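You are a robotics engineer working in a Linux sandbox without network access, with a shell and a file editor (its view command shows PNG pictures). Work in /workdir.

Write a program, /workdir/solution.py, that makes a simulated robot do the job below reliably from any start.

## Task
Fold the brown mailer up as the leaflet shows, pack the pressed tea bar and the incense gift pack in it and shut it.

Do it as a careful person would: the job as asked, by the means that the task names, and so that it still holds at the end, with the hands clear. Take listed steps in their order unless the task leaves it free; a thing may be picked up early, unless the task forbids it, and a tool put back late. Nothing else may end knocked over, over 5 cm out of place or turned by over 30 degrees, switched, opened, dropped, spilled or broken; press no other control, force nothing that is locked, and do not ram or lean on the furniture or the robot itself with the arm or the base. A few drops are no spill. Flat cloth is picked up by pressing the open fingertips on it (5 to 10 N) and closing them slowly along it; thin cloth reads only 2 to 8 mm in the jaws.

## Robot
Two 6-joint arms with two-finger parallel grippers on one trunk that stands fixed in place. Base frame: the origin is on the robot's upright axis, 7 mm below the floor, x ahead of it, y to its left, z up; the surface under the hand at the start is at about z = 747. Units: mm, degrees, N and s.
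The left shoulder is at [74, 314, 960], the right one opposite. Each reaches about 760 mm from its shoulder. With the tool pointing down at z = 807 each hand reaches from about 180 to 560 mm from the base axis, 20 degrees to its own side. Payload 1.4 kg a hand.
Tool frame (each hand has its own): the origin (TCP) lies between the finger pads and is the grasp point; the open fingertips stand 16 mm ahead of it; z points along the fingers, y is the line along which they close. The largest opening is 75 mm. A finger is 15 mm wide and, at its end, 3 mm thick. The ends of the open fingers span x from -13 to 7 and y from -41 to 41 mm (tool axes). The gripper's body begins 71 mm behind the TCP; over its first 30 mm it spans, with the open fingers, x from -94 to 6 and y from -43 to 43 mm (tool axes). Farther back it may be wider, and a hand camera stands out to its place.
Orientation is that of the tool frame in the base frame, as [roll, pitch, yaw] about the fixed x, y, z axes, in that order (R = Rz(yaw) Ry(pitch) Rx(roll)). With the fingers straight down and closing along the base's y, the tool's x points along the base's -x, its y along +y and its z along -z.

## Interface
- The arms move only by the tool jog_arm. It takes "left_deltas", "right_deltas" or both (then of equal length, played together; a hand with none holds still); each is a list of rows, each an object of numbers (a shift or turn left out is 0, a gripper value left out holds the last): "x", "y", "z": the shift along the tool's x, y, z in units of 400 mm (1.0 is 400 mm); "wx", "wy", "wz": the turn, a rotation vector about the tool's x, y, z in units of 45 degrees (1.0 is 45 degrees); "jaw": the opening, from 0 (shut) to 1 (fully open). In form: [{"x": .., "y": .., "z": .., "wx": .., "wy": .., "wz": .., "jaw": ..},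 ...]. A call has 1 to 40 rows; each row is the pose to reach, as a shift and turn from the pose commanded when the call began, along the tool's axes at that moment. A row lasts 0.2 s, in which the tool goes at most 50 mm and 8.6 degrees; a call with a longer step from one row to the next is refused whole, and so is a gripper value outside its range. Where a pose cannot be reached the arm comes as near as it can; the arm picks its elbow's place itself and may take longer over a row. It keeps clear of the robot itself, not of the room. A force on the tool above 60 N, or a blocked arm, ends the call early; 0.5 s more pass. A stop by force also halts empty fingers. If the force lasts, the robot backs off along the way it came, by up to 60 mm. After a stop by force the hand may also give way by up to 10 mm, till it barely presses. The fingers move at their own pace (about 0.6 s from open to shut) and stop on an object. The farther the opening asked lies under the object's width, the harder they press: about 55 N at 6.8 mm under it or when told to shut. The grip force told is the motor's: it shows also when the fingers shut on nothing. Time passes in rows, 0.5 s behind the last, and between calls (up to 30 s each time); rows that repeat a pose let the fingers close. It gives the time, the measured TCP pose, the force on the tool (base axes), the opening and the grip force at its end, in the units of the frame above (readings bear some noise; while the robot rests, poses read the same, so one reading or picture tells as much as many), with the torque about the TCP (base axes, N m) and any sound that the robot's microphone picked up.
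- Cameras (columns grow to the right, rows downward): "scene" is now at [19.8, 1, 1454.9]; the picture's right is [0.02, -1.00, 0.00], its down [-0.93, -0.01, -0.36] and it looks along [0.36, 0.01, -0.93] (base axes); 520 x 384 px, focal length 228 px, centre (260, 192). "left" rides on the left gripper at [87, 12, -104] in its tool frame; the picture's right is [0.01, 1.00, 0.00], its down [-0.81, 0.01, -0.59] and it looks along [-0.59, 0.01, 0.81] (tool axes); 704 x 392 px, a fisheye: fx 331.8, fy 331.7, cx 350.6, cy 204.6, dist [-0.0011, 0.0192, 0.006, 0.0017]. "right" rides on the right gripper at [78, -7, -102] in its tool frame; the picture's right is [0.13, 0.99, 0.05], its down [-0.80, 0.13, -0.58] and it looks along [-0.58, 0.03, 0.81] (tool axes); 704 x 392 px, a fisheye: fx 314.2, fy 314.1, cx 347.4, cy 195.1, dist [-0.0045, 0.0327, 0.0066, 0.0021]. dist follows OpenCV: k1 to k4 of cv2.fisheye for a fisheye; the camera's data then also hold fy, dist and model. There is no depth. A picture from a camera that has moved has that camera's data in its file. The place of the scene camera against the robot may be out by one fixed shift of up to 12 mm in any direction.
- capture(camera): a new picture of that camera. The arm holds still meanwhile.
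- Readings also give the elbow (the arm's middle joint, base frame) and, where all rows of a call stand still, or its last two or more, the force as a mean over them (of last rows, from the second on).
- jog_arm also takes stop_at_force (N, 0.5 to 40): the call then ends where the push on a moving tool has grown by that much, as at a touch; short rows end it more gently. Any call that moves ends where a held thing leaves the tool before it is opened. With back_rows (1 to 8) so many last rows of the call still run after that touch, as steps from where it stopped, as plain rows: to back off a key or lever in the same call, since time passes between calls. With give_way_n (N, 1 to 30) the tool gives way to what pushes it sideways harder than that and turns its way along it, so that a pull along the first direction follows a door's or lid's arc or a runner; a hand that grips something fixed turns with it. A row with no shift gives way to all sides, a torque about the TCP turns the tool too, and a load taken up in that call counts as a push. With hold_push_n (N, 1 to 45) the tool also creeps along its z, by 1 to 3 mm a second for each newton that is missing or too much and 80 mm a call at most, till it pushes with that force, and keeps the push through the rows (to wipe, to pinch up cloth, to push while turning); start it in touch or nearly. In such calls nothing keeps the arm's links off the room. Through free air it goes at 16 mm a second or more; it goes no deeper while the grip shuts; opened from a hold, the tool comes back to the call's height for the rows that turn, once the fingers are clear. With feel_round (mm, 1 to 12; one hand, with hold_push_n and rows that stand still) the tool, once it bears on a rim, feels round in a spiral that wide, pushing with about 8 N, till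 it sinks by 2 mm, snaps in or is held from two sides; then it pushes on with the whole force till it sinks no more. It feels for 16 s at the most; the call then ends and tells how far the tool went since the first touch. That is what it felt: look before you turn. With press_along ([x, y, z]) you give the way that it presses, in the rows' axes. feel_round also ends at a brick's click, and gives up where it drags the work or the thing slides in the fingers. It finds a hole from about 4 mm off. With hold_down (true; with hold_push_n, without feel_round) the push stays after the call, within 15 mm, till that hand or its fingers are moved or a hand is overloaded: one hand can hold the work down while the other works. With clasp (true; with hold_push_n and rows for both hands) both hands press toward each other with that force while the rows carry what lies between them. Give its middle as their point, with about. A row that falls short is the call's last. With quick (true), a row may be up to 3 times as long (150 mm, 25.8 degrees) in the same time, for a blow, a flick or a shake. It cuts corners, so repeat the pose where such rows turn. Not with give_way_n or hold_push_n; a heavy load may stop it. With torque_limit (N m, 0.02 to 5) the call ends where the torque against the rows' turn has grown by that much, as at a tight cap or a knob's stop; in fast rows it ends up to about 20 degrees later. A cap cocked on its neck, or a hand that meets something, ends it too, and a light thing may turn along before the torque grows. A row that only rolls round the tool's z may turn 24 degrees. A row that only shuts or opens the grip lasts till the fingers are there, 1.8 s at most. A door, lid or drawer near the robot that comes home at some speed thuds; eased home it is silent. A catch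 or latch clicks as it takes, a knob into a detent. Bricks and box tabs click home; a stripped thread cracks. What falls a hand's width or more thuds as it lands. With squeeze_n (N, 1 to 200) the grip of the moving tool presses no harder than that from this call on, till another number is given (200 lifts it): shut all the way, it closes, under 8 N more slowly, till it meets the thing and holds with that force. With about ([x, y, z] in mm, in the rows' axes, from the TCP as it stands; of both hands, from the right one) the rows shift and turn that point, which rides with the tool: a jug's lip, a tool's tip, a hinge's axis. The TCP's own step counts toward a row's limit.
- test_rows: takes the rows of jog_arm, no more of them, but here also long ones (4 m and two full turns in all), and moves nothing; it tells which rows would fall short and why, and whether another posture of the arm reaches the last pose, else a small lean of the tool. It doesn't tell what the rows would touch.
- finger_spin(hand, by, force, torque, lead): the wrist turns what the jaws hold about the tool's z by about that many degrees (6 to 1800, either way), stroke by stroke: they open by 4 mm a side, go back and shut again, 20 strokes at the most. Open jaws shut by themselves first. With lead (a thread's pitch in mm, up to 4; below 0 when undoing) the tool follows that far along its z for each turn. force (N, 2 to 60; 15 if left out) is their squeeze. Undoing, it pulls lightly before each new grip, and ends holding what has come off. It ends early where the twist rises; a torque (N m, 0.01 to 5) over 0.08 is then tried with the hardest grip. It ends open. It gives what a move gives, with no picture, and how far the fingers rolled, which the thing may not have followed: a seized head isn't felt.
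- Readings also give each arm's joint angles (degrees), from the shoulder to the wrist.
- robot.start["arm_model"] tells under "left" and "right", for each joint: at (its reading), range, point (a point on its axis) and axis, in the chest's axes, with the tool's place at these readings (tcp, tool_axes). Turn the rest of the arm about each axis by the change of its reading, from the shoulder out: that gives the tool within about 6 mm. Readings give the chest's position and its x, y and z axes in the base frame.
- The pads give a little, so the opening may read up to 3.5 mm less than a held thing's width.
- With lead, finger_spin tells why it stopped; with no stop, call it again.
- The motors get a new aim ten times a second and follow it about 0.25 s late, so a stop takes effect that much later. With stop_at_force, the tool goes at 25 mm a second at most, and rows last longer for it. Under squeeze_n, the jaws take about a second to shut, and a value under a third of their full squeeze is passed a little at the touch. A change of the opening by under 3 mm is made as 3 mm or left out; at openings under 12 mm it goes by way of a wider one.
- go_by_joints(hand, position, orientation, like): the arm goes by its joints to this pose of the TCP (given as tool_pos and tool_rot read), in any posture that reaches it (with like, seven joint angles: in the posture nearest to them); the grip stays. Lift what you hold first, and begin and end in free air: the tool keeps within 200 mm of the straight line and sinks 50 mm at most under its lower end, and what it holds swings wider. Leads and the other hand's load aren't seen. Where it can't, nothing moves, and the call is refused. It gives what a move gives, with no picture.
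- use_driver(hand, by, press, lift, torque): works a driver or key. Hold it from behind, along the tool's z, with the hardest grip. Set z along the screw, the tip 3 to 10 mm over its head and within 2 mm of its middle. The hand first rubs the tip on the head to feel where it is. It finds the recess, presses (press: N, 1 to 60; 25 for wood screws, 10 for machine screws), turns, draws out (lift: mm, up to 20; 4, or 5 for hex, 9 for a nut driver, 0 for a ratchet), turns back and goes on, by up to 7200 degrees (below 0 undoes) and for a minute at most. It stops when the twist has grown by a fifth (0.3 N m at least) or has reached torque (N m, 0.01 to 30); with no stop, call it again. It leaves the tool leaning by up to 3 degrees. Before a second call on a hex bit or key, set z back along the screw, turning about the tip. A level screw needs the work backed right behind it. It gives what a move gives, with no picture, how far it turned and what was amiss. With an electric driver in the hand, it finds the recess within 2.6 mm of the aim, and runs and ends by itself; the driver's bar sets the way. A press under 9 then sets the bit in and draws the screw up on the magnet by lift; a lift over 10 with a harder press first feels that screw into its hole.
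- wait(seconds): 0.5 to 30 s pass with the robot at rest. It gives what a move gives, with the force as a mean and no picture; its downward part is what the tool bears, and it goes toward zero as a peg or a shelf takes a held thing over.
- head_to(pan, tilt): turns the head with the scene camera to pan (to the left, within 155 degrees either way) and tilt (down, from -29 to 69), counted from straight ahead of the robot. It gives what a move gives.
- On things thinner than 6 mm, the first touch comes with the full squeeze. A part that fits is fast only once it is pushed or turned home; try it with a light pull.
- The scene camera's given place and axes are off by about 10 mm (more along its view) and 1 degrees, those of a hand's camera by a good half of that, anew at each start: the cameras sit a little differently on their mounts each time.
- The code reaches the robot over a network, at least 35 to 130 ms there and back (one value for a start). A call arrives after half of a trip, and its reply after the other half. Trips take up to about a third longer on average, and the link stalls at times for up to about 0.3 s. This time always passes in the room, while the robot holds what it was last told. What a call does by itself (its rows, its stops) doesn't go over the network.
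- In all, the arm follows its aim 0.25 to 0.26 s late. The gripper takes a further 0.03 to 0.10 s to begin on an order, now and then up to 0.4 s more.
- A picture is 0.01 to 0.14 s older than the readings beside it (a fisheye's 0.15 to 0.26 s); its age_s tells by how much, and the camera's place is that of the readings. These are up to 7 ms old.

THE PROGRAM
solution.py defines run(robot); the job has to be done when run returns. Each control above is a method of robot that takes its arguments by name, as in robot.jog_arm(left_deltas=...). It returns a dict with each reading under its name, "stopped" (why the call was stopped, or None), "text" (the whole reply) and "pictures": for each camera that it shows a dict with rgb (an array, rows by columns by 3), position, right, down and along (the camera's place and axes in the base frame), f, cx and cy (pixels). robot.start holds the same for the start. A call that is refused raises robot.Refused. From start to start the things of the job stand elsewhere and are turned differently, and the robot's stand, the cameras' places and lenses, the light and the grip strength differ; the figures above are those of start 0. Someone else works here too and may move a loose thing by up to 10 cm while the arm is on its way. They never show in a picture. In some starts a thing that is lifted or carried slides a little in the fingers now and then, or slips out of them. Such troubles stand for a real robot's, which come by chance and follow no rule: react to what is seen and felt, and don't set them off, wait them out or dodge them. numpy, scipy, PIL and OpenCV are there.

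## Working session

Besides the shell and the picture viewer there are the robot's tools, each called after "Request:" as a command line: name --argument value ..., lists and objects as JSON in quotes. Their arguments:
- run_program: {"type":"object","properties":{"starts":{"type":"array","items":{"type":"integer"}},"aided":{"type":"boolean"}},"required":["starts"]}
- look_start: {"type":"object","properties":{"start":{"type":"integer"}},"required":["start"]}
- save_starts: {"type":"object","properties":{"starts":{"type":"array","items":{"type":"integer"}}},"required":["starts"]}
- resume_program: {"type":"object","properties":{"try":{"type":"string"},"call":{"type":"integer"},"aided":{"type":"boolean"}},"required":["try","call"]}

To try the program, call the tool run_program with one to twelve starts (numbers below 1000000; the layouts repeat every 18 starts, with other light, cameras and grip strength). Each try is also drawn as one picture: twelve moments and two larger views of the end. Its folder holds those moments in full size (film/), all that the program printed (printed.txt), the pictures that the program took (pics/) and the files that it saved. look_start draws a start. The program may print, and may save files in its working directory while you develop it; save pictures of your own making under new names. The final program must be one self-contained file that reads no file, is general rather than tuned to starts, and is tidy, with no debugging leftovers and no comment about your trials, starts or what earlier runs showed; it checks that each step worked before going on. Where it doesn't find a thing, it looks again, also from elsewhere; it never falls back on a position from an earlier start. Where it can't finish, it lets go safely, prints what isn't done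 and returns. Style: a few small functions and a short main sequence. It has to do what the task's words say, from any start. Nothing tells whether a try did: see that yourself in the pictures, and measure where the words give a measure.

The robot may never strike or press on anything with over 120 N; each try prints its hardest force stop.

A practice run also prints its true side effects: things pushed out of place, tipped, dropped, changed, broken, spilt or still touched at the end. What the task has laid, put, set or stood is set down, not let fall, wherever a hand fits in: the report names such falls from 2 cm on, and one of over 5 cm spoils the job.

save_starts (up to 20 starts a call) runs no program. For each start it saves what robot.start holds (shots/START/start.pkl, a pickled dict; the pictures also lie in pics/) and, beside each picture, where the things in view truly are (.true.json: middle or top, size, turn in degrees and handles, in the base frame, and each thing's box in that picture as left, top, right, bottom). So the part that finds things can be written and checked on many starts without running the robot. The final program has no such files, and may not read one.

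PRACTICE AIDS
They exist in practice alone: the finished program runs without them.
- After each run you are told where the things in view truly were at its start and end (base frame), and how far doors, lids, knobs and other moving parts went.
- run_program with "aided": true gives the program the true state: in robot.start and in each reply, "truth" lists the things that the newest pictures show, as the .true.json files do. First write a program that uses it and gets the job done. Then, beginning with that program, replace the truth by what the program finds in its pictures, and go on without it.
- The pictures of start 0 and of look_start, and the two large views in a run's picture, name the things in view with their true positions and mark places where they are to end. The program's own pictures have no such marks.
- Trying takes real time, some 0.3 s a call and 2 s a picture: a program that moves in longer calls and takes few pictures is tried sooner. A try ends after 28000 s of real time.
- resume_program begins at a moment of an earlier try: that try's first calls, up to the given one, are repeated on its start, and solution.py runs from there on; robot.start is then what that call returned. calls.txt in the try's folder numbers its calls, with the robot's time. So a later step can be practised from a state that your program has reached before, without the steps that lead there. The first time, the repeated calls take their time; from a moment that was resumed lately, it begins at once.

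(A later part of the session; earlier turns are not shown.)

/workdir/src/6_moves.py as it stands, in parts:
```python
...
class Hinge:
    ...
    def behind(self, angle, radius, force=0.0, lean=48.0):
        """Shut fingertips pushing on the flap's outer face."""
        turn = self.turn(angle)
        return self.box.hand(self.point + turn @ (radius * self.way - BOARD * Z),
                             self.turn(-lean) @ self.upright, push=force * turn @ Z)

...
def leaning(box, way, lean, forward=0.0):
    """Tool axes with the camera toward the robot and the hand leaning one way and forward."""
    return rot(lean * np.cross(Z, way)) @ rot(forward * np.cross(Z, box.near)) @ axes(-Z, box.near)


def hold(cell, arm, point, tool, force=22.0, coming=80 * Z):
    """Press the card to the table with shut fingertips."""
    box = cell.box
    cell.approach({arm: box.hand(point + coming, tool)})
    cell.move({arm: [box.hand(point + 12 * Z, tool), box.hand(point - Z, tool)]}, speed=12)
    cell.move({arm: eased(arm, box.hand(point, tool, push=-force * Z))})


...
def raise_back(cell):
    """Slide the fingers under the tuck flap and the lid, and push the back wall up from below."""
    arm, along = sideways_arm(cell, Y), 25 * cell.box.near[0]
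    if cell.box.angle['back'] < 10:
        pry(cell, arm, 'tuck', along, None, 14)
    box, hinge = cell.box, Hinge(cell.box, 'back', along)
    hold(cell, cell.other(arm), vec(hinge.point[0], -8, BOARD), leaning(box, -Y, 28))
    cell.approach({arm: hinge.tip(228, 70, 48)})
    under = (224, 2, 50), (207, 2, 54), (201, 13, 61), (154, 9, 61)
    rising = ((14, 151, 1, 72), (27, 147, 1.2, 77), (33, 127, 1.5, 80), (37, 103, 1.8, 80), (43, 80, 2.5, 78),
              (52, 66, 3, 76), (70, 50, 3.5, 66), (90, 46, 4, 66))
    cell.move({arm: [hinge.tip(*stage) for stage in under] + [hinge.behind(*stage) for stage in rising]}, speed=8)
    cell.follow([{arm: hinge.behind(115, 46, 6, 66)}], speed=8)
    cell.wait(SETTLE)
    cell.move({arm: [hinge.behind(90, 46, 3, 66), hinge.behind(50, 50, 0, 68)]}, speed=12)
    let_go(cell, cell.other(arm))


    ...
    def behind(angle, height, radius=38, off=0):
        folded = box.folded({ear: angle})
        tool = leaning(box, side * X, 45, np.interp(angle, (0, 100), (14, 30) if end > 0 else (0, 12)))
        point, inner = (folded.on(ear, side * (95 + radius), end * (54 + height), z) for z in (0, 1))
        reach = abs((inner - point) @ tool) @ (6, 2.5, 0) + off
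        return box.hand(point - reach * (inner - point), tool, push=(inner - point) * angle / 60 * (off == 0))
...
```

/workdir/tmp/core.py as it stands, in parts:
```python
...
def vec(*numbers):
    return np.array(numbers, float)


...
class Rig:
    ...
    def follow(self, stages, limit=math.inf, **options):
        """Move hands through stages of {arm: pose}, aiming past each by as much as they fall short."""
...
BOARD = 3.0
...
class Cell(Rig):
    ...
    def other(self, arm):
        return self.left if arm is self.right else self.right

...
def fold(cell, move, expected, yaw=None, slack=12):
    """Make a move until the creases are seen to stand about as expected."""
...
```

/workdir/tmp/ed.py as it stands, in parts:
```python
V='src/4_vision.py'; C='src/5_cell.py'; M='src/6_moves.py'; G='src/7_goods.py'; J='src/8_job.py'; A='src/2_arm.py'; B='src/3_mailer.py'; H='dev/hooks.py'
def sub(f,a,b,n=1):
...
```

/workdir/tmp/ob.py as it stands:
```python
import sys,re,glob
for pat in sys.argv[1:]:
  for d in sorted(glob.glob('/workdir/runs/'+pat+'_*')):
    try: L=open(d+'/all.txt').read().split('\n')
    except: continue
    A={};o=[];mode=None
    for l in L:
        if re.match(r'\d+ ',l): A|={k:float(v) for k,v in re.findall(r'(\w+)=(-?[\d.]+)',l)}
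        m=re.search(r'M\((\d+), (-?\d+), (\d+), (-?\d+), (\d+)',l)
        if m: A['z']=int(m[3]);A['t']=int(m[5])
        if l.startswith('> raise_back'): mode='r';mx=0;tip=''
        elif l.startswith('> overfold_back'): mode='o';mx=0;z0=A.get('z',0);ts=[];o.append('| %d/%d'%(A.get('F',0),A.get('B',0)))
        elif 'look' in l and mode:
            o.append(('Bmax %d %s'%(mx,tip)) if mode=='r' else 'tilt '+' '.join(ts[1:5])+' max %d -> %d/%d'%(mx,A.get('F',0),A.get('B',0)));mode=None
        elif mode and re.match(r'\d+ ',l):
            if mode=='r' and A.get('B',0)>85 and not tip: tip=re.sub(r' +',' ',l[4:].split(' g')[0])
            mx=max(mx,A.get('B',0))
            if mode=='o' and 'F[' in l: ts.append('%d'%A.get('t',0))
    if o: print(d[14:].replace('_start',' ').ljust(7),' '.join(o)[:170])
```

```bash
cd /workdir && cat dev/hooks.py | head -120; cat dev/full.py; cat > dev/t24.py <<'EOF'
def trial(c):
    sideways=180 * round(c.box.angle['base'] / 180)
    fold(c, raise_back, {'back': 60}, sideways, slack=16)
    fold(c, overfold_back, {'front': 86, 'back': 79}, sideways, slack=7)
EOF
./mk t24 084_start15 side
```

```text
# ---------------------------------------------------------------- DEV HOOKS
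import pickle, base64, zlib, traceback, time, builtins, sys, types
np.set_printoptions(precision=1, suppress=True, linewidth=200)
_out = open('out.txt', 'w')
_all = open('all.txt', 'w')
def say(*a, loud=True):
    for f in (_out, _all)[not loud:]: f.write(' '.join('%.1f' % x if isinstance(x, float) else str(x) for x in a) + '\n'); f.flush()
TN = {'front wall': 'front', 'back wall': 'back', 'lid': 'lid', 'tuck flap': 'tuck'}
for _s, _k in (('left', -1), ('right', 1)):
    for _a, _b in (('front ear', 'front ear'), ('back ear', 'back ear'), ('outer wall', 'outer'), ('wall top', 'top'), ('inner wall', 'inner'), ('lid wing', 'wing')): TN[_s + ' ' + _a] = (_b, _k)
def sn(n): return {'front': 'F', 'back': 'B', 'lid': 'Lid', 'tuck': 'Tk', 'base': 'yaw'}[n] if isinstance(n, str) else 'LR'[n[1] > 0] + ''.join(w[0] for w in n[0].split())
def angs(a): return ' '.join('%s=%.0f' % (sn(n), a[n]) for n in NAMES if n in a and abs(a[n]) > 1.5)
class Spy:
    def __init__(s, robot):
        s.r = robot; s.n = 0; s.start = robot.start; s.Refused = robot.Refused; s.T = {}; s.A = {}; s.pics = []; s.c = None; s.verbose = 0; s.shown = {}; s.take(robot.start)
    def take(s, r):
        new = {}
        for t in r.get('truth', []):
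            s.T[t['name']] = t
            if 'now' in t: new[TN[t['name'][13:]]] = t['now']
        m = s.T.get('brown mailer')
        for wall, end in (('front', -1), ('back', 1)):
            for t in r.get('truth', []):
                if wall not in new and t['name'].endswith(wall + ' ear') and m and m['tilt'] < 1:
                    ax = np.array(t['axis']) @ rot(m['yaw'] * Z); ax = ax * (1 if ax[2] > 0 else -1)
                    if ax[2] > .2: new[wall] = atan2d(ax[2], end * ax[1])
        s.A |= new
        m = s.T.get('brown mailer')
        if m: new['M'] = (int(m['centre'][0]), int(m['centre'][1]), int(m['centre'][2]), int(m['yaw']), m['tilt'])
        for k, n in (('T', TEA), ('I', INCENSE)):
            if n in s.T: t = s.T[n]; new[k] = (*map(round, t['centre']), round(t['yaw']), t.get('tilt'))
        ch = {k: v for k, v in new.items() if (v != s.shown.get(k) if k in ('M', 'T', 'I') else abs(v - s.shown.get(k, 0)) > .7)}
        s.shown |= ch
        return ' '.join('%s%s' % (k, v) if k in ('M', 'T', 'I') else ('%s=%.1f' if k[0] in ('top', 'inner') else '%s=%.0f') % (sn(k), v) for k, v in ch.items())
    def __getattr__(s, name):
        def call(**kw):
            r = getattr(s.r, name)(**kw); s.n += 1; tr = s.take(r)
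            if name == 'capture': s.pics.append((s.n, kw['camera'], r['pictures'][kw['camera']]))
            ex = [l for l in r['text'].split('\n') if not l.startswith(('left_', 'right_', 'left joints', 'right joints', 'chest', 'head', 'clock', 'stops so'))] if name != 'capture' else []
            if ex or name != 'capture' or tr:
                o = []
                if s.c and s.c.box and name == 'jog_arm':
                    s.c.note(r); b = s.c.box
                    for a in s.c.arms:
                        if a.name + '_deltas' in kw: o.append('%s%s F%s g%.1f/%.0f' % (a.name[0], (a.pose.p - b.origin) @ b.axes, (np.array(r[a.name + '_force']) @ b.axes).round().astype(int), a.read.gap, r[a.name+'_gripper_force']))
                say(s.n, *o, '|', tr, *ex, loud=bool(ex or s.verbose))
            return r
        return call
FITS = []
_fit = fit
def fit(mailer, views, doubt, *a):
    before = (mailer.origin.copy(), dict(mailer.angle)); vs = [(v.lens, v.eye, v.axes, v.pivot, v.doubt, np.packbits(v.hidden), v.raw) for v in views]
    r = _fit(mailer, views, doubt, *a)
    FITS.append(dict(n=SPY.n, before=before, after=(mailer.origin.copy(), dict(mailer.angle)), views=vs, poses=[(v.eye, v.axes) for v in views], doubt=doubt, args=a, truth=dict(SPY.A), T=SPY.T.get('brown mailer'), result=r))
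    return r
_vi = View.__init__
def _init(s, p): _vi(s, p); s.raw = p['rgb']
View.__init__ = _init
def pack_state(c):
    P = lambda p: None if p is None else (p.p, p.R, p.gap, p.push)
    d = {k: v for k, v in c.__dict__.items() if k not in ('robot', 'left', 'right', 'arms', 'reply', 'box', 'surveys', 'table')}
    return dict(d=d, table=c.table and (c.table.to_edge.clip(0,250).astype(np.uint8), (c.table.to_leaflet/2).clip(0,250).astype(np.uint8), c.table.outline), box=c.box and (c.box.origin, c.box.angle), A=SPY.A, T=SPY.T,
                arms=[(a.errors, a.way, a.mount, P(a.aim), P(a.command), a.adrift) for a in c.arms], n=SPY.n)
def mark(c, name):
    c.wait(0.5); say('MARK', name, SPY.n); pickle.dump(pack_state(c), open(f'state_{name}.pkl', 'wb'))
def restore(c):
    s = pickle.loads(zlib.decompress(base64.b64decode(STATE))); c.__dict__ |= s['d']; SPY.n += s['n']; SPY.A = s['A'] | SPY.A; SPY.T = s['T'] | SPY.T
    c.head = (*c.head, None)[:3]
    c.box = Mailer(s['box'][0], 0); c.box.angle = s['box'][1]
    if s.get('table'): c.table = Table.__new__(Table); c.table.to_edge, c.table.to_leaflet, c.table.outline = s['table'][0].astype(np.float32), 2 * s['table'][1].astype(np.float32), s['table'][2]
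    for a, (e, w, m, aim, cmd, ad) in zip(c.arms, s['arms']): a.errors, a.way, a.mount, a.aim, a.command, a.adrift = e, w, m, Pose(*aim), Pose(*cmd), ad
def snap(c, *cams):
    for k in cams: c.robot.capture(camera={'s': 'scene', 'l': 'left', 'r': 'right'}[k]); say('  pic', len(SPY.pics) - 1, k, loud=False)
def run(robot):
    global SPY
    SPY = Spy(robot); c = SPY.c = Cell(SPY)
    try:
        if STATE: restore(c)
        trial(c)
    except Exception: say(traceback.format_exc())
    finally:
        say('END', SPY.n, '| true', angs(SPY.A)); pickle.dump((SPY.pics, FITS, LOOKS), open('log.pkl', 'wb'))
def report(c):
    m = SPY.T.get('brown mailer'); b = c.box
    if not m: return say('  look', SPY.n, 'pics', len(SPY.pics) - 3, b.quality, b.origin[:2], angs(b.angle))
    d = {n: b.angle[n] - SPY.A[n] for n in SPY.A if abs(b.angle[n] - SPY.A[n]) > 4}
    new = {n: a for n, a in SPY.A.items() if abs(a - LAST.get(n, 0)) > 1.5}; LAST.update(new)
    say('  look', SPY.n, 'pics', len(SPY.pics) - 3, b.quality, b.origin[:2], '%.0f' % b.angle['base'], 'err', b.origin[:2] - m['centre'][:2], '%.1f' % wrap(b.angle['base'] - m['yaw']), angs(d), '| true', angs(new))
LAST = {}; LOOKS = []
_look = Cell.look
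def look(c, expected=()):
    v, SPY.verbose = SPY.verbose, 0
    try: _look(c, expected); report(c)
    finally: SPY.verbose = v
Cell.look = look
_est = estimate
def estimate(views, mailer, expected, turns):
    rec = dict(n=SPY.n, before=(mailer.origin.copy(), dict(mailer.angle)), expected=expected, turns=turns, views=[(v.lens, v.eye, v.axes, v.pivot, v.doubt, np.packbits(v.hidden), v.raw, np.packbits(v.on_table)) for v in views], truth=dict(SPY.A), T=SPY.T.get('brown mailer'))
    r = _est(views, mailer, expected, turns); rec['after'] = r and (r.origin.copy(), dict(r.angle)); LOOKS.append(rec)
    if not r: say('  NO ESTIMATE', SPY.n, len(SPY.pics) - 3)
    return r
_miss = missing
def missing(view, mailer):
    r = _miss(view, mailer)
    if r > 250 and sys._getframe(1).f_code.co_name == 'check': say('  MISSING', SPY.n, round(r), 'pic', len(SPY.pics) - 1)
    return r
LOUD = set()
def _wrap(name):
    f = globals()[name]
    def g(c, *a, **k):
        if name in LOUD or name in TOP: say('>', name, *[getattr(x, 'name', x) for x in a if isinstance(x, (int, str, Arm))], '@%d' % SPY.n)
        v = SPY.verbose; SPY.verbose = v or name in LOUD
        try: return f(c, *a, **k)
        finally: SPY.verbose = v
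    globals()[name] = g
TOP = 'sink_tabs raise_side raise_front overfold_front raise_back overfold_back fold_ear pinch_side roll_side press_ears press_home lay_in put_aside draw_near fold_wing fold_tuck shut_lid'.split()
for _n in TOP + ['pry', 'nip_and_tilt', 'hold', 'carry']: _wrap(_n)
def steps(c, a=0, b=99):
    for name, step in STEPS[a:b]:
        say('==', name, 't', c.reply['clock']); step(c)
def trial(c):
    steps(c); c.park(); c.wait(20); snap(c,'s')
resume 084_start15 225
```

Request:
resume_program --try "084_start15" --call 225 --aided true

```text
start 15: the program ran to its end; ended at 954 s after 208 calls; force stops 0; side effects: none; picture: runs/089_start15/film.png
truly, at the start (base frame, mm): brown mailer middle [311.0, -31.0, 749.0], turned -88.0 degrees; pressed tea bar middle [225.0, 351.0, 756.0], turned -180.0 degrees; brown mailer inside top [315.0, -31.0, 750.0], turned -88.0 degrees; incense gift pack middle [577.0, -173.0, 756.0], turned 33.0 degrees; brown mailer left inner wall middle [303.0, 162.0, 749.0], turned to 0.0 degrees (shut 90.0, open 0.0); brown mailer left wall top middle [304.0, 130.0, 749.0], turned to 0.0 degrees (shut 90.0, open 0.0); brown mailer left outer wall middle [306.0, 97.0, 749.0], turned to -0.0 degrees (shut 90.0, open 0.0); brown mailer left back ear middle [388.0, 91.0, 749.0], turned to 0.0 degrees (shut 90.0, open 0.0); brown mailer left front ear middle [224.0, 84.0, 749.0], turned to -0.0 degrees (shut 90.0, open 0.0); brown mailer left lid wing middle [472.0, 84.0, 749.0], turned to 0.0 degrees (shut 90.0, open 0.0); brown mailer right inner wall middle [318.0, -224.0, 749.0], turned to 0.0 degrees (shut 90.0, open 0.0); brown mailer back wall middle [394.0, -28.0, 749.0], turned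 to -0.0 degrees (shut 90.0, open 0.0); brown mailer lid middle [476.0, -24.0, 749.0], turned to -0.0 degrees (shut 90.0, open 0.0); brown mailer right wall top middle [317.0, -192.0, 749.0], turned to 0.0 degrees (shut 90.0, open 0.0); brown mailer front wall middle [228.0, -34.0, 749.0], turned to 0.0 degrees (shut 90.0, open 0.0); brown mailer right outer wall middle [316.0, -159.0, 749.0], turned to -0.0 degrees (shut 90.0, open 0.0)
truly, at the end (base frame, mm): brown mailer middle [386.0, -60.0, 749.0], turned 1.0 degrees; pressed tea bar middle [225.0, 351.0, 756.0], turned -180.0 degrees; brown mailer inside top [386.0, -56.0, 750.0], turned 1.0 degrees; incense gift pack middle [396.0, -410.0, 756.0], turned 0.0 degrees; brown mailer tuck flap middle [383.0, 36.0, 932.0], turned to 21.1 degrees (shut 90.0, open 0.0); brown mailer front wall middle [387.0, -118.0, 778.0], turned to 83.3 degrees (shut 90.0, open 0.0); brown mailer lid middle [383.0, 24.0, 856.0], turned to 0.4 degrees (shut 90.0, open 0.0); brown mailer right lid wing middle [492.0, 27.0, 857.0], turned to 0.1 degrees (shut 90.0, open 0.0); brown mailer left front ear middle [269.0, -121.0, 777.0], turned to -1.2 degrees (shut 90.0, open 0.0); brown mailer right front ear middle [506.0, -115.0, 777.0], turned to -1.2 degrees (shut 90.0, open 0.0); brown mailer left lid wing middle [275.0, 22.0, 857.0], turned to 0.4 degrees (shut 90.0, open 0.0); brown mailer back wall middle [384.0, 2.0, 777.0], turned to 73.8 degrees (shut 90.0, open 0.0); brown mailer right back ear middle [503.0, 5.0, 776.0], turned to 0.1 degrees (shut 90.0, open 0.0); brown mailer left back ear middle [265.0, -1.0, 776.0], turned to 0.1 degrees (shut 90.0, open 0.0); leaflet middle [705.0, 215.0, 880.0], turned -79.0 degrees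; brown mailer left outer wall middle [258.0, -64.0, 749.0], turned to 0.0 degrees (shut 90.0, open 0.0)
truly, parts that move: brown mailer left inner wall turns from 90 (shut) to 0 (open) degrees: 0 at the start, -0.3 to 0 on the way, -0.3 at the end; brown mailer left wall top turns from 90 (shut) to 0 (open) degrees: 0 at the start, -0.5 to 0.1 on the way, 0.1 at the end; brown mailer left outer wall turns from 90 (shut) to 0 (open) degrees: -0 at the start, -1.7 to 0.6 on the way, 0 at the end; brown mailer left back ear turns from 90 (shut) to 0 (open) degrees: 0 at the start, 0 to 0.1 on the way, 0.1 at the end; brown mailer left front ear turns from 90 (shut) to 0 (open) degrees: -0 at the start, -7.1 to -0 on the way, -1.2 at the end; brown mailer left lid wing turns from 90 (shut) to 0 (open) degrees: 0 at the start, 0 to 0.4 on the way, 0.4 at the end; brown mailer right inner wall turns from 90 (shut) to 0 (open) degrees: 0 at the start, 0 to 0.5 on the way, 0.5 at the end; brown mailer back wall turns from 90 (shut) to 0 (open) degrees: -0 at the start, -0 to 129.1 on the way, 73.8 at the end
```

```bash
cd /workdir; cat runs/089_start15/out.txt | cut -c1-220 | head -70; cat a
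```

```text
> raise_back @226
  glance 373 [-0.9  6.   0. ] -0.4 ('Tk', 3, 2)
  glance 396 [-0.8  1.8  0. ] -0.3 ('Tk', 10, 9)
  glance 384 [-0.6  3.3  0. ] -0.4 ('Tk', 20, 19)
  look 283 pics 9 (528, [0, 1298, 0]) [374.2 -12.5] -1 err [-8.8  0.5] 0.3  | true F=77 B=59 Tk=21
carry right [-25, -1] 2
  look 296 pics 13 (518, [0, 1115, 0]) [370.9 -43.2] 0 err [-10.1   0.8] 0.2 B=5 Lid=-5 Rfe=5 | true F=80 B=56
> overfold_back @296
  look 321 pics 17 (565, [0, 1111, 0]) [424.5 -69.4] 3 err [-9.5  0.6] 0.1 Lid=-5 Rfe=5 | true 
carry right [-25, -1] 3
  look 334 pics 21 (524, [0, 1132, 0]) [371.  -47.3] 0 err [-9.   0.7] 0.1 B=5 Lid=-6 Rfe=5 | true 
> overfold_back @334
  look 359 pics 25 (575, [0, 1090, 0]) [ 402.  -116.8] -2 err [-9.  -1.8] -0.3 Lid=-4 | true 
carry right [-25, -1] 3
  look 372 pics 29 (530, [0, 1111, 0]) [372.4 -44. ] -0 err [-9.6  0. ] -0.1 Lid=-4 | true 
> overfold_back @372
  look 397 pics 33 (579, [0, 1059, 0]) [ 405.2 -112.8] -2 err [-8.8 -1.8] -0.0 Lid=-6 | true 
carry right [-25, -1] 3
  look 410 pics 37 (524, [0, 1100, 0]) [371.6 -46.2] 0 err [-9.4 -0.2] 0.2 B=4 Lid=-6 | true 
> overfold_back @410
  look 433 pics 41 (561, [0, 1542, 0]) [376.9 -60.6] 2 err [-9.1 -0.6] 0.6 Lid=-6 Ri=-4 | true F=83 B=74
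END 433 | true F=83 B=74 Tk=21
#!/bin/bash
awk -v a=$2 -v b=$3 '$1+0>0{n=$1} n>=a&&n<=b' /workdir/runs/$1*/all.txt | cut -c1-220 | sed 's/  */ /g;s/\[ /[/g' | if [ -z "$4" ]; then sed 's/ T([^)]*)//;s/ I([^)]*)//'; else cat; fi
```

```bash
cd /workdir && ./a 089_start15 268 322; python3 tmp/ob.py 089
```

```text
268 r[-25.2 -8.5 3.3] F[0 -1 4] g0.0/42 | F=78 M(383, -8, 749, 0, 0)
269 r[-27.9 -12.2 -1.6] F[0 1 21] g0.0/43 | 
270 l[-25.3 280.8 71.1] F[-3 -1 1] g0.0/43 | 
272 l[-24.5 122.1 57. ] F[0 3 -3] g0.0/43 | Lid=7 B=39 Tk=22 M(383, -9, 749, 0, 0)
273 l[-27. 58.9 41.1] F[0 5 1] g0.0/42 | B=78 Lid=1 M(383, -14, 749, -1, 0)
274 l[-28.2 39.6 35.6] F[-2 6 1] g0.0/43 | B=107 Lid=-1 Tk=22
275 l[-23.2 36.5 43.6] F[0 5 0] g0.0/43 | B=108 Lid=-2
276 | 
277 l[-26.2 88.4 36.8] F[-3 -2 2] g0.0/42 | B=59 Lid=-1
278 r[-23.9 -50.5 102.7] F[1 0 -1] g0.0/43 | M(383, -13, 749, -1, 0)
279 l[-25.2 200.3 76.8] F[-3 -1 0] g0.0/43 r[-25.2 -203.8 100.3] F[-3 0 -1] g0.0/42 | 
280 l[8.6 298.3 150.2] F[2 0 -1] g74.8/0 r[12.5 -259.4 151.1] F[1 0 -2] g75.1/0 | 
 look 283 pics 9 (528, [0, 1298, 0]) [374.2 -12.5] -1 err [-8.8 0.5] 0.3 | true F=77 B=59 Tk=21
carry right [-25, -1] 2
284 l[5.7 302.7 152.8] F[0 -1 -2] g74.8/0 | 
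285 l[-129.9 410.1 213.5] F[2 0 0] g74.8/0 | 
286 r[-23.1 -202.1 81.3] F[0 -1 1] g69.9/0 | 
287 r[-28.3 -61.3 82.9] F[-2 -1 1] g69.9/0 | 
289 r[-25. -55. 17.7] F[-2 -2 0] g2.0/55 | F=89 B=57 M(384, -13, 749, -1, 0)
290 r[-26.1 -85.3 19.2] F[2 2 0] g2.0/55 | F=89 M(382, -44, 750, 0, 1)
291 r[-25.6 -59.9 83.4] F[-1 2 -1] g59.4/0 | F=80 M(381, -44, 749, 0, 0)
292 l[-122.6 445. 213.4] F[2 0 0] g74.8/0 r[-26.3 -201.2 82.5] F[2 1 0] g59.4/0 | 
293 l[11.3 299.1 146.7] F[-1 1 0] g74.8/0 r[9.3 -260.4 150.7] F[-1 0 -1] g74.5/0 | 
 look 296 pics 13 (518, [0, 1115, 0]) [370.9 -43.2] 0 err [-10.1 0.8] 0.2 B=5 Lid=-5 Rfe=5 | true F=80 B=56
> overfold_back @296
297 l[15.9 295.2 146.8] F[0 -1 -1] g0.0/42 r[-24.2 -95.9 51.2] F[-1 0 2] g0.0/42 | 
299 l[-23.7 89.9 41.4] F[1 0 1] g0.0/43 r[-28.7 -68.5 47.6] F[-1 0 0] g0.0/43 | 
300 l[-27.3 80.5 35.8] F[2 1 0] g0.0/43 r[-27.7 -66.3 47.8] F[0 -3 0] g0.0/42 | M(380, -44, 750, 0, 1)
301 l[-25.2 63. 40.9] F[-2 1 0] g0.0/42 r[-28.4 -49.1 45.6] F[0 0 0] g0.0/42 | B=61 F=87 Lo=-1 M(399, -37, 788, -2, 11)
302 l[-24.6 54.3 38.6] F[0 4 1] g0.0/42 r[-29.8 -40.4 35.5] F[-1 -3 1] g0.0/42 | B=58 F=80 M(407, -44, 787, -1, 11)
303 l[-27. 43.4 33.3] F[0 1 -1] g0.0/42 r[-31. -33.4 23.7] F[-1 -1 0] g0.0/43 | B=65 Lid=0 M(408, -51, 789, 1, 13)
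304 l[-25.6 43.7 38.2] F[-1 -1 -1] g0.0/42 r[-23.2 -30.9 34.7] F[0 0 -2] g0.0/43 | B=67 M(416, -49, 798, 1, 14)
305 l[-23.8 46.2 38.6] F[0 0 -1] g0.0/42 r[-24.9 -31.1 38. ] F[3 0 -2] g0.0/42 | M(417, -49, 798, -1, 15)
306 l[-24.1 43.2 25.3] F[-2 2 0] g0.0/42 r[-26.9 -29.9 28.3] F[1 -1 1] g0.0/42 | B=69 M(415, -48, 789, -2, 16)
307 l[-26.3 42.1 28.8] F[2 1 -1] g0.0/42 r[-22.7 -28. 32.5] F[0 -1 -2] g0.0/42 | B=71 M(418, -47, 792, 0, 17)
308 l[-26.7 39. 34.7] F[-1 2 -1] g0.0/43 r[-22.8 -27.8 34.1] F[3 -1 -2] g0.0/42 | B=71 M(418, -48, 797, 0, 17)
309 l[-25.1 32.6 18.8] F[-1 1 1] g0.0/43 r[-28.5 -27.4 26.7] F[2 -1 0] g0.0/42 | B=72 M(418, -50, 791, -4, 18)
310 l[-26.4 31.9 22. ] F[2 1 -2] g0.0/42 r[-27.6 -25.8 28. ] F[-1 -2 0] g0.0/42 | M(419, -49, 792, -4, 18)
311 l[-25.3 31.9 23.9] F[0 1 -1] g0.0/42 r[-24.8 -24.8 28.3] F[-2 -1 2] g0.0/42 | B=74 M(421, -48, 794, -2, 18)
312 | 
313 l[-28.6 40.6 31.4] F[-1 0 0] g0.0/42 r[-31.3 -39. 37.4] F[0 0 0] g0.0/42 | B=66 M(419, -57, 789, -6, 16)
314 l[-28. 56.5 33.1] F[0 0 -1] g0.0/42 r[-24.3 -76. 34.1] F[-2 2 1] g0.0/42 | B=57 M(428, -58, 758, 0, 3)
315 l[-27.1 56.6 45.6] F[-1 0 -1] g0.0/42 r[-25.3 -105. 15.2] F[0 0 0] g0.0/43 | Lo=0 M(434, -70, 749, 3, 0)
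316 l[-27.1 88.8 32. ] F[-2 -1 1] g0.0/42 r[-25.3 -105.1 15.2] F[0 0 0] g0.0/43 | 
317 l[-25.7 200.3 76.3] F[-1 -1 1] g0.0/42 r[-22.4 -201.3 79. ] F[0 1 0] g0.0/42 | 
318 l[10.9 300.7 150.3] F[-1 0 -1] g75.1/0 r[11.3 -261.4 150.7] F[2 0 1] g75.1/0 | 
 look 321 pics 17 (565, [0, 1111, 0]) [424.5 -69.4] 3 err [-9.5 0.6] 0.1 Lid=-5 Rfe=5 | true 
carry right [-25, -1] 3
322 l[-27.2 328.9 153.6] F[0 1 -1] g75.1/0 | 
089 15  Bmax 108 l[-28.2 39.6 35.6] F[-2 6 1] | 80/57 tilt 0 1 11 11 max 74 -> 80/57 | 80/56 tilt 0 2 11 11 max 81 -> 80/57 | 80/55 tilt 0 2 10 11 max 82 -> 80/56 | 80/55 tilt 0 
```

```bash
cd /workdir && ./a 089_start15 410 433; sed -n '/def follow/,/^    def /p' src/2_arm.py
```

```text
411 l[13.9 298.9 149.1] F[-1 0 -1] g0.0/42 r[-24.4 -94.3 48.8] F[-2 1 1] g0.0/43 | 
413 l[-25.7 90.8 40.7] F[1 1 2] g0.0/42 r[-26. -67.4 47.2] F[0 -1 0] g0.0/42 | M(380, -47, 749, 0, 0)
414 l[-28.7 80.6 34.8] F[0 1 1] g0.0/42 r[-26.2 -66.4 47. ] F[1 -1 0] g0.0/42 | B=56 M(379, -49, 751, 0, 2)
415 l[-24. 62.8 40.3] F[-1 3 2] g0.0/42 r[-30. -48.7 44.2] F[-1 0 1] g0.0/42 | B=71 F=108 M(382, -48, 753, 0, 5)
416 l[-26.2 54.4 40. ] F[-1 3 1] g0.0/42 r[-27.8 -38.2 38.4] F[0 -3 2] g0.0/42 | B=88 F=121 M(383, -50, 749, 0, 0)
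417 l[-25.2 45.2 35.2] F[-2 5 2] g0.0/42 r[-28.8 -31.8 32.2] F[0 -3 3] g0.0/42 | B=97 F=135 M(383, -53, 749, 0, 0)
418 l[-27.5 44.5 36.4] F[1 1 -1] g0.0/42 r[-28.1 -30.7 35.1] F[0 -1 0] g0.0/43 | B=96 F=134 M(384, -53, 749, 0, 0)
419 l[-24.4 46.8 36.8] F[-1 2 -1] g0.0/42 r[-22.8 -30.4 39.6] F[0 -2 1] g0.0/42 | B=92 F=131 M(388, -53, 749, 1, 0)
420 l[-23.8 42.7 26. ] F[-1 5 2] g0.0/42 r[-22.6 -30.4 35.1] F[0 -4 5] g0.0/42 | B=98 F=136 M(388, -56, 749, 0, 0)
421 l[-30.1 42.4 28. ] F[2 4 -1] g0.0/42 r[-23. -29.5 35.3] F[2 -6 5] g0.0/42 | F=137 Lfe=-2 Rfe=-2 M(388, -55, 749, 0, 0)
422 l[-21.7 38.7 36.1] F[0 3 -1] g0.0/43 r[-23.3 -27.6 34.6] F[2 -5 4] g0.0/42 | B=105 Lfe=-3 Rfe=-3 M(388, -54, 749, 1, 0)
423 l[-23.7 29.1 28.5] F[-1 4 4] g0.0/42 r[-24.4 -23.6 33.2] F[1 -5 7] g0.0/42 | B=129 F=139 Lfe=-4 Rfe=-4 M(386, -51, 749, 0, 0)
424 | F=140 Lfe=-7 Rfe=-7
425 l[-29.2 42.1 33.3] F[0 1 -1] g0.0/42 r[-25.7 -39.6 44.8] F[0 -2 -2] g0.0/42 | B=101 F=120 Lfe=-1 Rfe=-1 M(385, -53, 749, 1, 0)
426 l[-27.1 54.6 36.4] F[0 -2 -1] g0.0/43 r[-25. -77.5 33.6] F[-1 1 1] g0.0/43 | B=75 F=83 M(386, -58, 749, 1, 0)
427 l[-26.6 55.7 47.5] F[0 -2 -1] g0.0/42 r[-24.4 -105. 14.6] F[-1 1 2] g0.0/42 | M(386, -60, 749, 1, 0)
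428 l[-28.6 88.8 30.6] F[-1 0 0] g0.0/42 r[-24.3 -105. 14.7] F[-1 1 1] g0.0/42 | B=74
429 l[-25.3 199. 77.4] F[0 -1 -1] g0.0/42 r[-20.9 -201.4 78.6] F[-1 1 0] g0.0/42 | 
430 l[9.6 299.1 150.6] F[0 -1 -1] g75.1/0 r[8.9 -260.8 150.3] F[2 0 0] g75.1/0 | 
 look 433 pics 41 (561, [0, 1542, 0]) [376.9 -60.6] 2 err [-9.1 -0.6] 0.6 Lid=-6 Ri=-4 | true F=83 B=74
END 433 | true F=83 B=74 Tk=21
    def follow(self, stages, limit=math.inf, **options):
        """Move hands through stages of {arm: pose}, aiming past each by as much as they fall short."""
        leads = dict.fromkeys(self.arms, 0.0)
        for stage in stages:
            for _ in range(3):
                self.move({arm: pose.but(leads[arm]) for arm, pose in stage.items()}, **options)
                misses = {arm: pose.p - arm.pose.p for arm, pose in stage.items()}
                leads |= {arm: (leads[arm] + 0.7 * miss).clip(-18, 18) for arm, miss in misses.items()}
                worst = norm(list(misses.values())).max()
                if worst < 3.5:
                    break
            if worst > limit:
                raise Trouble('the card does not give way')

    def swing(self, goals, **options):
```

```bash
cd /workdir && python3 tmp/ob.py 084 069 070 | cut -c1-200; cat tmp/ob.py
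```

```text
084 10  Bmax 112 r[21.4 39.8 40.9] F[1 7 5] | 78/62 tilt 0 0 0 0 max 130 -> 84/75
084 107 Bmax 112 l[-22.9 39.4 41.6] F[-1 7 4] | 77/62 tilt 1 1 0 0 max 126 -> 82/72
084 110 Bmax 112 r[21.6 39.4 43.1] F[1 7 4] | 78/62 tilt 0 0 0 0 max 130 -> 83/74
084 111 Bmax 112 r[23.1 39.8 41.4] F[1 8 4] | 78/61 tilt 0 0 0 0 max 126 -> 83/72
084 12  Bmax 112 l[-25.3 41.2 40.5] F[-1 7 5] | 77/62 tilt 0 1 0 0 max 135 -> 83/78
084 15  Bmax 103 l[-24.2 43.1 28.2] F[-2 7 1] | 77/56 tilt 0 6 9 10 max 76 -> 80/54
084 39  Bmax 113 r[23.1 39.6 41.5] F[2 9 4] | 77/62 tilt 0 0 0 0 max 135 -> 84/78
084 40  Bmax 111 l[-25.8 39.8 39.4] F[-1 6 4] | 78/61 tilt 0 3 0 0 max 125 -> 83/71
084 6   Bmax 113 r[21.2 40. 42. ] F[-1 8 2] | 78/62 tilt 0 1 0 0 max 133 -> 82/77
084 97  Bmax 110 l[-25.7 38.3 38.6] F[1 7 2] | 76/60 tilt 0 0 0 0 max 124 -> 84/70 | 84/70 tilt 0 0 0 0 max 131 -> 84/76
069 30  Bmax 0  Bmax 0  Bmax 113 l[-23.5 37.3 41.5] F[-2 7 2] | 76/62 tilt 0 4 0 0 max 127 -> 82/72 | 82/72 tilt 0 0 0 0 max 133 -> 82/76
069 33  Bmax 111 l[-23.8 37.2 39.6] F[-2 6 3] | 78/61 tilt 0 0 0 0 max 127 -> 83/72 | 83/72 tilt 0 0 0 0 max 131 -> 83/75
069 34  Bmax 113 l[-23.7 37.4 41.8] F[-2 6 5] | 78/62 tilt 0 0 0 0 max 124 -> 83/70 | 83/70 tilt 0 0 0 0 max 131 -> 84/76
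069 48  Bmax 110 l[-24. 35.9 37.7] F[-1 5 3] | 77/60 tilt 0 0 0 0 max 129 -> 82/74
069 51  Bmax 114 l[-23.5 38.6 40.9] F[0 8 3] | 77/63 tilt 0 1 0 0 max 134 -> 82/78
069 52  Bmax 0  Bmax 113 l[-25. 37.2 41.8] F[-1 5 4] | 76/62 tilt 1 1 0 0 max 123 -> 82/69 | 82/69 tilt 0 0 0 0 max 129 -> 82/74
070 36  Bmax 108 l[-23.2 37.3 37.6] F[1 5 2] | 77/59 tilt 0 2 0 0 max 126 -> 83/71
070 37  Bmax 108 l[-26. 37.4 35.9] F[-2 5 3] | 77/59 tilt 1 0 0 0 max 127 -> 83/72
070 38  Bmax 2  Bmax 113 r[23.2 39.6 41.5] F[0 8 4] | 76/62 tilt 2 2 0 0 max 134 -> 82/78
070 39  Bmax 73  Bmax 115 r[24.1 39.4 40.6] F[2 7 3] | 78/64 tilt 0 0 0 0 max 136 -> 85/79
070 40  Bmax 72  Bmax 114 l[-26.8 38.5 40.4] F[-1 7 4] | 79/63 tilt 0 0 0 0 max 129 -> 83/74
070 41  Bmax 106 r[24. 37.4 36.2] F[-1 5 2] | 78/57 tilt 0 7 0 0 max 126 -> 84/72
070 42  Bmax 114 r[22.6 40. 42.2] F[2 8 5] | 77/63 tilt 0 0 0 0 max 135 -> 84/78
070 43  Bmax 88 l[-24.2 42.9 31.6] F[0 7 1] | 76/46 tilt 0 0 1 0 max 125 -> 84/71 | 84/71 tilt 0 0 0 0 max 133 -> 84/77
070 44  Bmax 114 r[21.3 39.7 43.6] F[0 8 4] | 78/63 tilt 0 1 0 0 max 137 -> 84/80
070 45  Bmax 101 r[23.5 40.7 34.1] F[1 5 1] | 78/54 tilt 0 0 0 0 max 126 -> 84/71
import sys,re,glob
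for pat in sys.argv[1:]:
  for d in sorted(glob.glob('/workdir/runs/'+pat+'_*')):
    try: L=open(d+'/all.txt').read().split('\n')
    except: continue
    A={};o=[];mode=None
    for l in L:
        if re.match(r'\d+ ',l): A|={k:float(v) for k,v in re.findall(r'(\w+)=(-?[\d.]+)',l)}
        m=re.search(r'M\((\d+), (-?\d+), (\d+), (-?\d+), (\d+)',l)
        if m: A['z']=int(m[3]);A['t']=int(m[5])
        if l.startswith('> raise_back'): mode='r';mx=0;tip=''
        elif l.startswith('> overfold_back'): mode='o';mx=0;z0=A.get('z',0);ts=[];o.append('| %d/%d'%(A.get('F',0),A.get('B',0)))
        elif 'look' in l and mode:
            o.append(('Bmax %d %s'%(mx,tip)) if mode=='r' else 'tilt '+' '.join(ts[1:5])+' max %d -> %d/%d'%(mx,A.get('F',0),A.get('B',0)));mode=None
        elif mode and re.match(r'\d+ ',l):
            if mode=='r' and A.get('B',0)>85 and not tip: tip=re.sub(r' +',' ',l[4:].split(' g')[0])
            mx=max(mx,A.get('B',0))
            if mode=='o' and 'F[' in l: ts.append('%d'%A.get('t',0))
    if o: print(d[14:].replace('_start',' ').ljust(7),' '.join(o)[:170])
```

```bash
cd /workdir && python3 - <<'EOF'
p='src/6_moves.py';s=open(p).read()
a="hold(cell, cell.other(arm), vec(hinge.point[0], -8, BOARD), leaning(box, -Y, 28))"
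assert a in s
s=s.replace(a,"hold(cell, cell.other(arm), vec(hinge.point[0], -8, BOARD), leaning(box, -Y, 28), 28)")
a="cell.follow([{arm: hinge.behind(115, 46, 6, 66)}], speed=8)"
assert a in s
s=s.replace(a,"cell.follow([{arm: hinge.behind(117, 46, 6, 66)}], speed=8)")
open(p,'w').write(s)
EOF
sed -n '/^def overfold_back/,/^def fold_ear/p' src/6_moves.py; cat dd; (time ./dd "range(18)") 2>&1 | tail -30
```

```text
def overfold_back(cell):
    """Press the back wall far over, against a hand on the front wall.

    That hand lets go first: a mailer that has ridden up between the fingers then lands on its base.
    """
    front, back = (Hinge(cell.box, wall, 25 * cell.box.near[0]) for wall in ('front', 'back'))
    arm, helper = sideways_arm(cell, back.way), sideways_arm(cell, front.way)
    cell.move({helper: [front.tip(40, 85, 50), front.tip(40, 50, 60)], arm: arm.aim.but(gap=0)})
    cell.check()

    def pressing(back_angle, radius, front_angle, force):
        return {arm: back.behind(back_angle, radius, force, 66),
                helper: front.behind(front_angle, radius + 6, force, 64)}
    for stage in ((58, 44, 80, 0), (78, 40, 100, 2.5), (90, 37, 114, 4.5)):
        cell.move(pressing(*stage), speed=6)
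    cell.follow([pressing(*stage) for stage in ((105, 36, 125, 6), (120, 36, 133, 7), (136, 36, 138, 8))], speed=6)
    cell.wait(SETTLE)
    for stage in ((110, 35, 110, 4), (92, 35, 60, 0), (92, 47, 20, 0), (45, 47, 20, 0)):
        cell.move(pressing(*stage), speed=8)


def fold_ear(cell, name, side):
#!/bin/bash
(OMP_NUM_THREADS=1 python3 tmp/dry.py "${1:-range(9)}" > tmp/d1.txt 2>&1 & OMP_NUM_THREADS=1 python3 tmp/dry.py "${2:-range(9,18)}" > tmp/d2.txt 2>&1; wait); cat tmp/d1.txt tmp/d2.txt | grep -v "places\|pry \|push " | cut -c1-200
LAYOUT 14
   carry margin:-2(l[ 337 -101  818] f0 move)
LAYOUT 15
    shove left [-190.  -51.    0.] [-0.  1.  0.] 95 -12.004225895123456
    shove left [-190.  -51.    0.] [-0.  1.  0.] 95 -9.788419502009136
   blank leaflet:-2(r[ 391 -310  897] f0 swing)
LAYOUT 16
LAYOUT 17
LAYOUT 9
LAYOUT 10
LAYOUT 11
   pick margin:-3(r[ 587 -379  754] f0 move)
LAYOUT 12
   look/look/withdraw margin:-2(r[ 516 -462  839] f0 move)
   raise_front margin:-3(r[ 516 -461  826] f0 swing)
   raise_front/withdraw margin:-2(r[ 516 -462  839] f0 move)
LAYOUT 13
   blank leaflet:2(r[ 450 -222  892] f0 swing)
LAYOUT 14
   carry margin:-2(l[ 337 -101  818] f0 move)
LAYOUT 15
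    shove left [-190.  -51.    0.] [-0.  1.  0.] 95 -12.004225895123456
    shove left [-190.  -51.    0.] [-0.  1.  0.] 95 -9.788419502009136
   blank leaflet:-2(r[ 391 -310  897] f0 swing)
LAYOUT 16
LAYOUT 17

real	3m15.683s
user	4m52.165s
sys	0m0.536s
```

```bash
cd /workdir && ./mk final && cp solution.py tmp/final_2.py && wc solution.py && grep -n "DEV\|say(\|snap(\|mark(" solution.py; awk 'length>118' solution.py | wc -l
```

```text
 1951 11658 92682 solution.py
0
```

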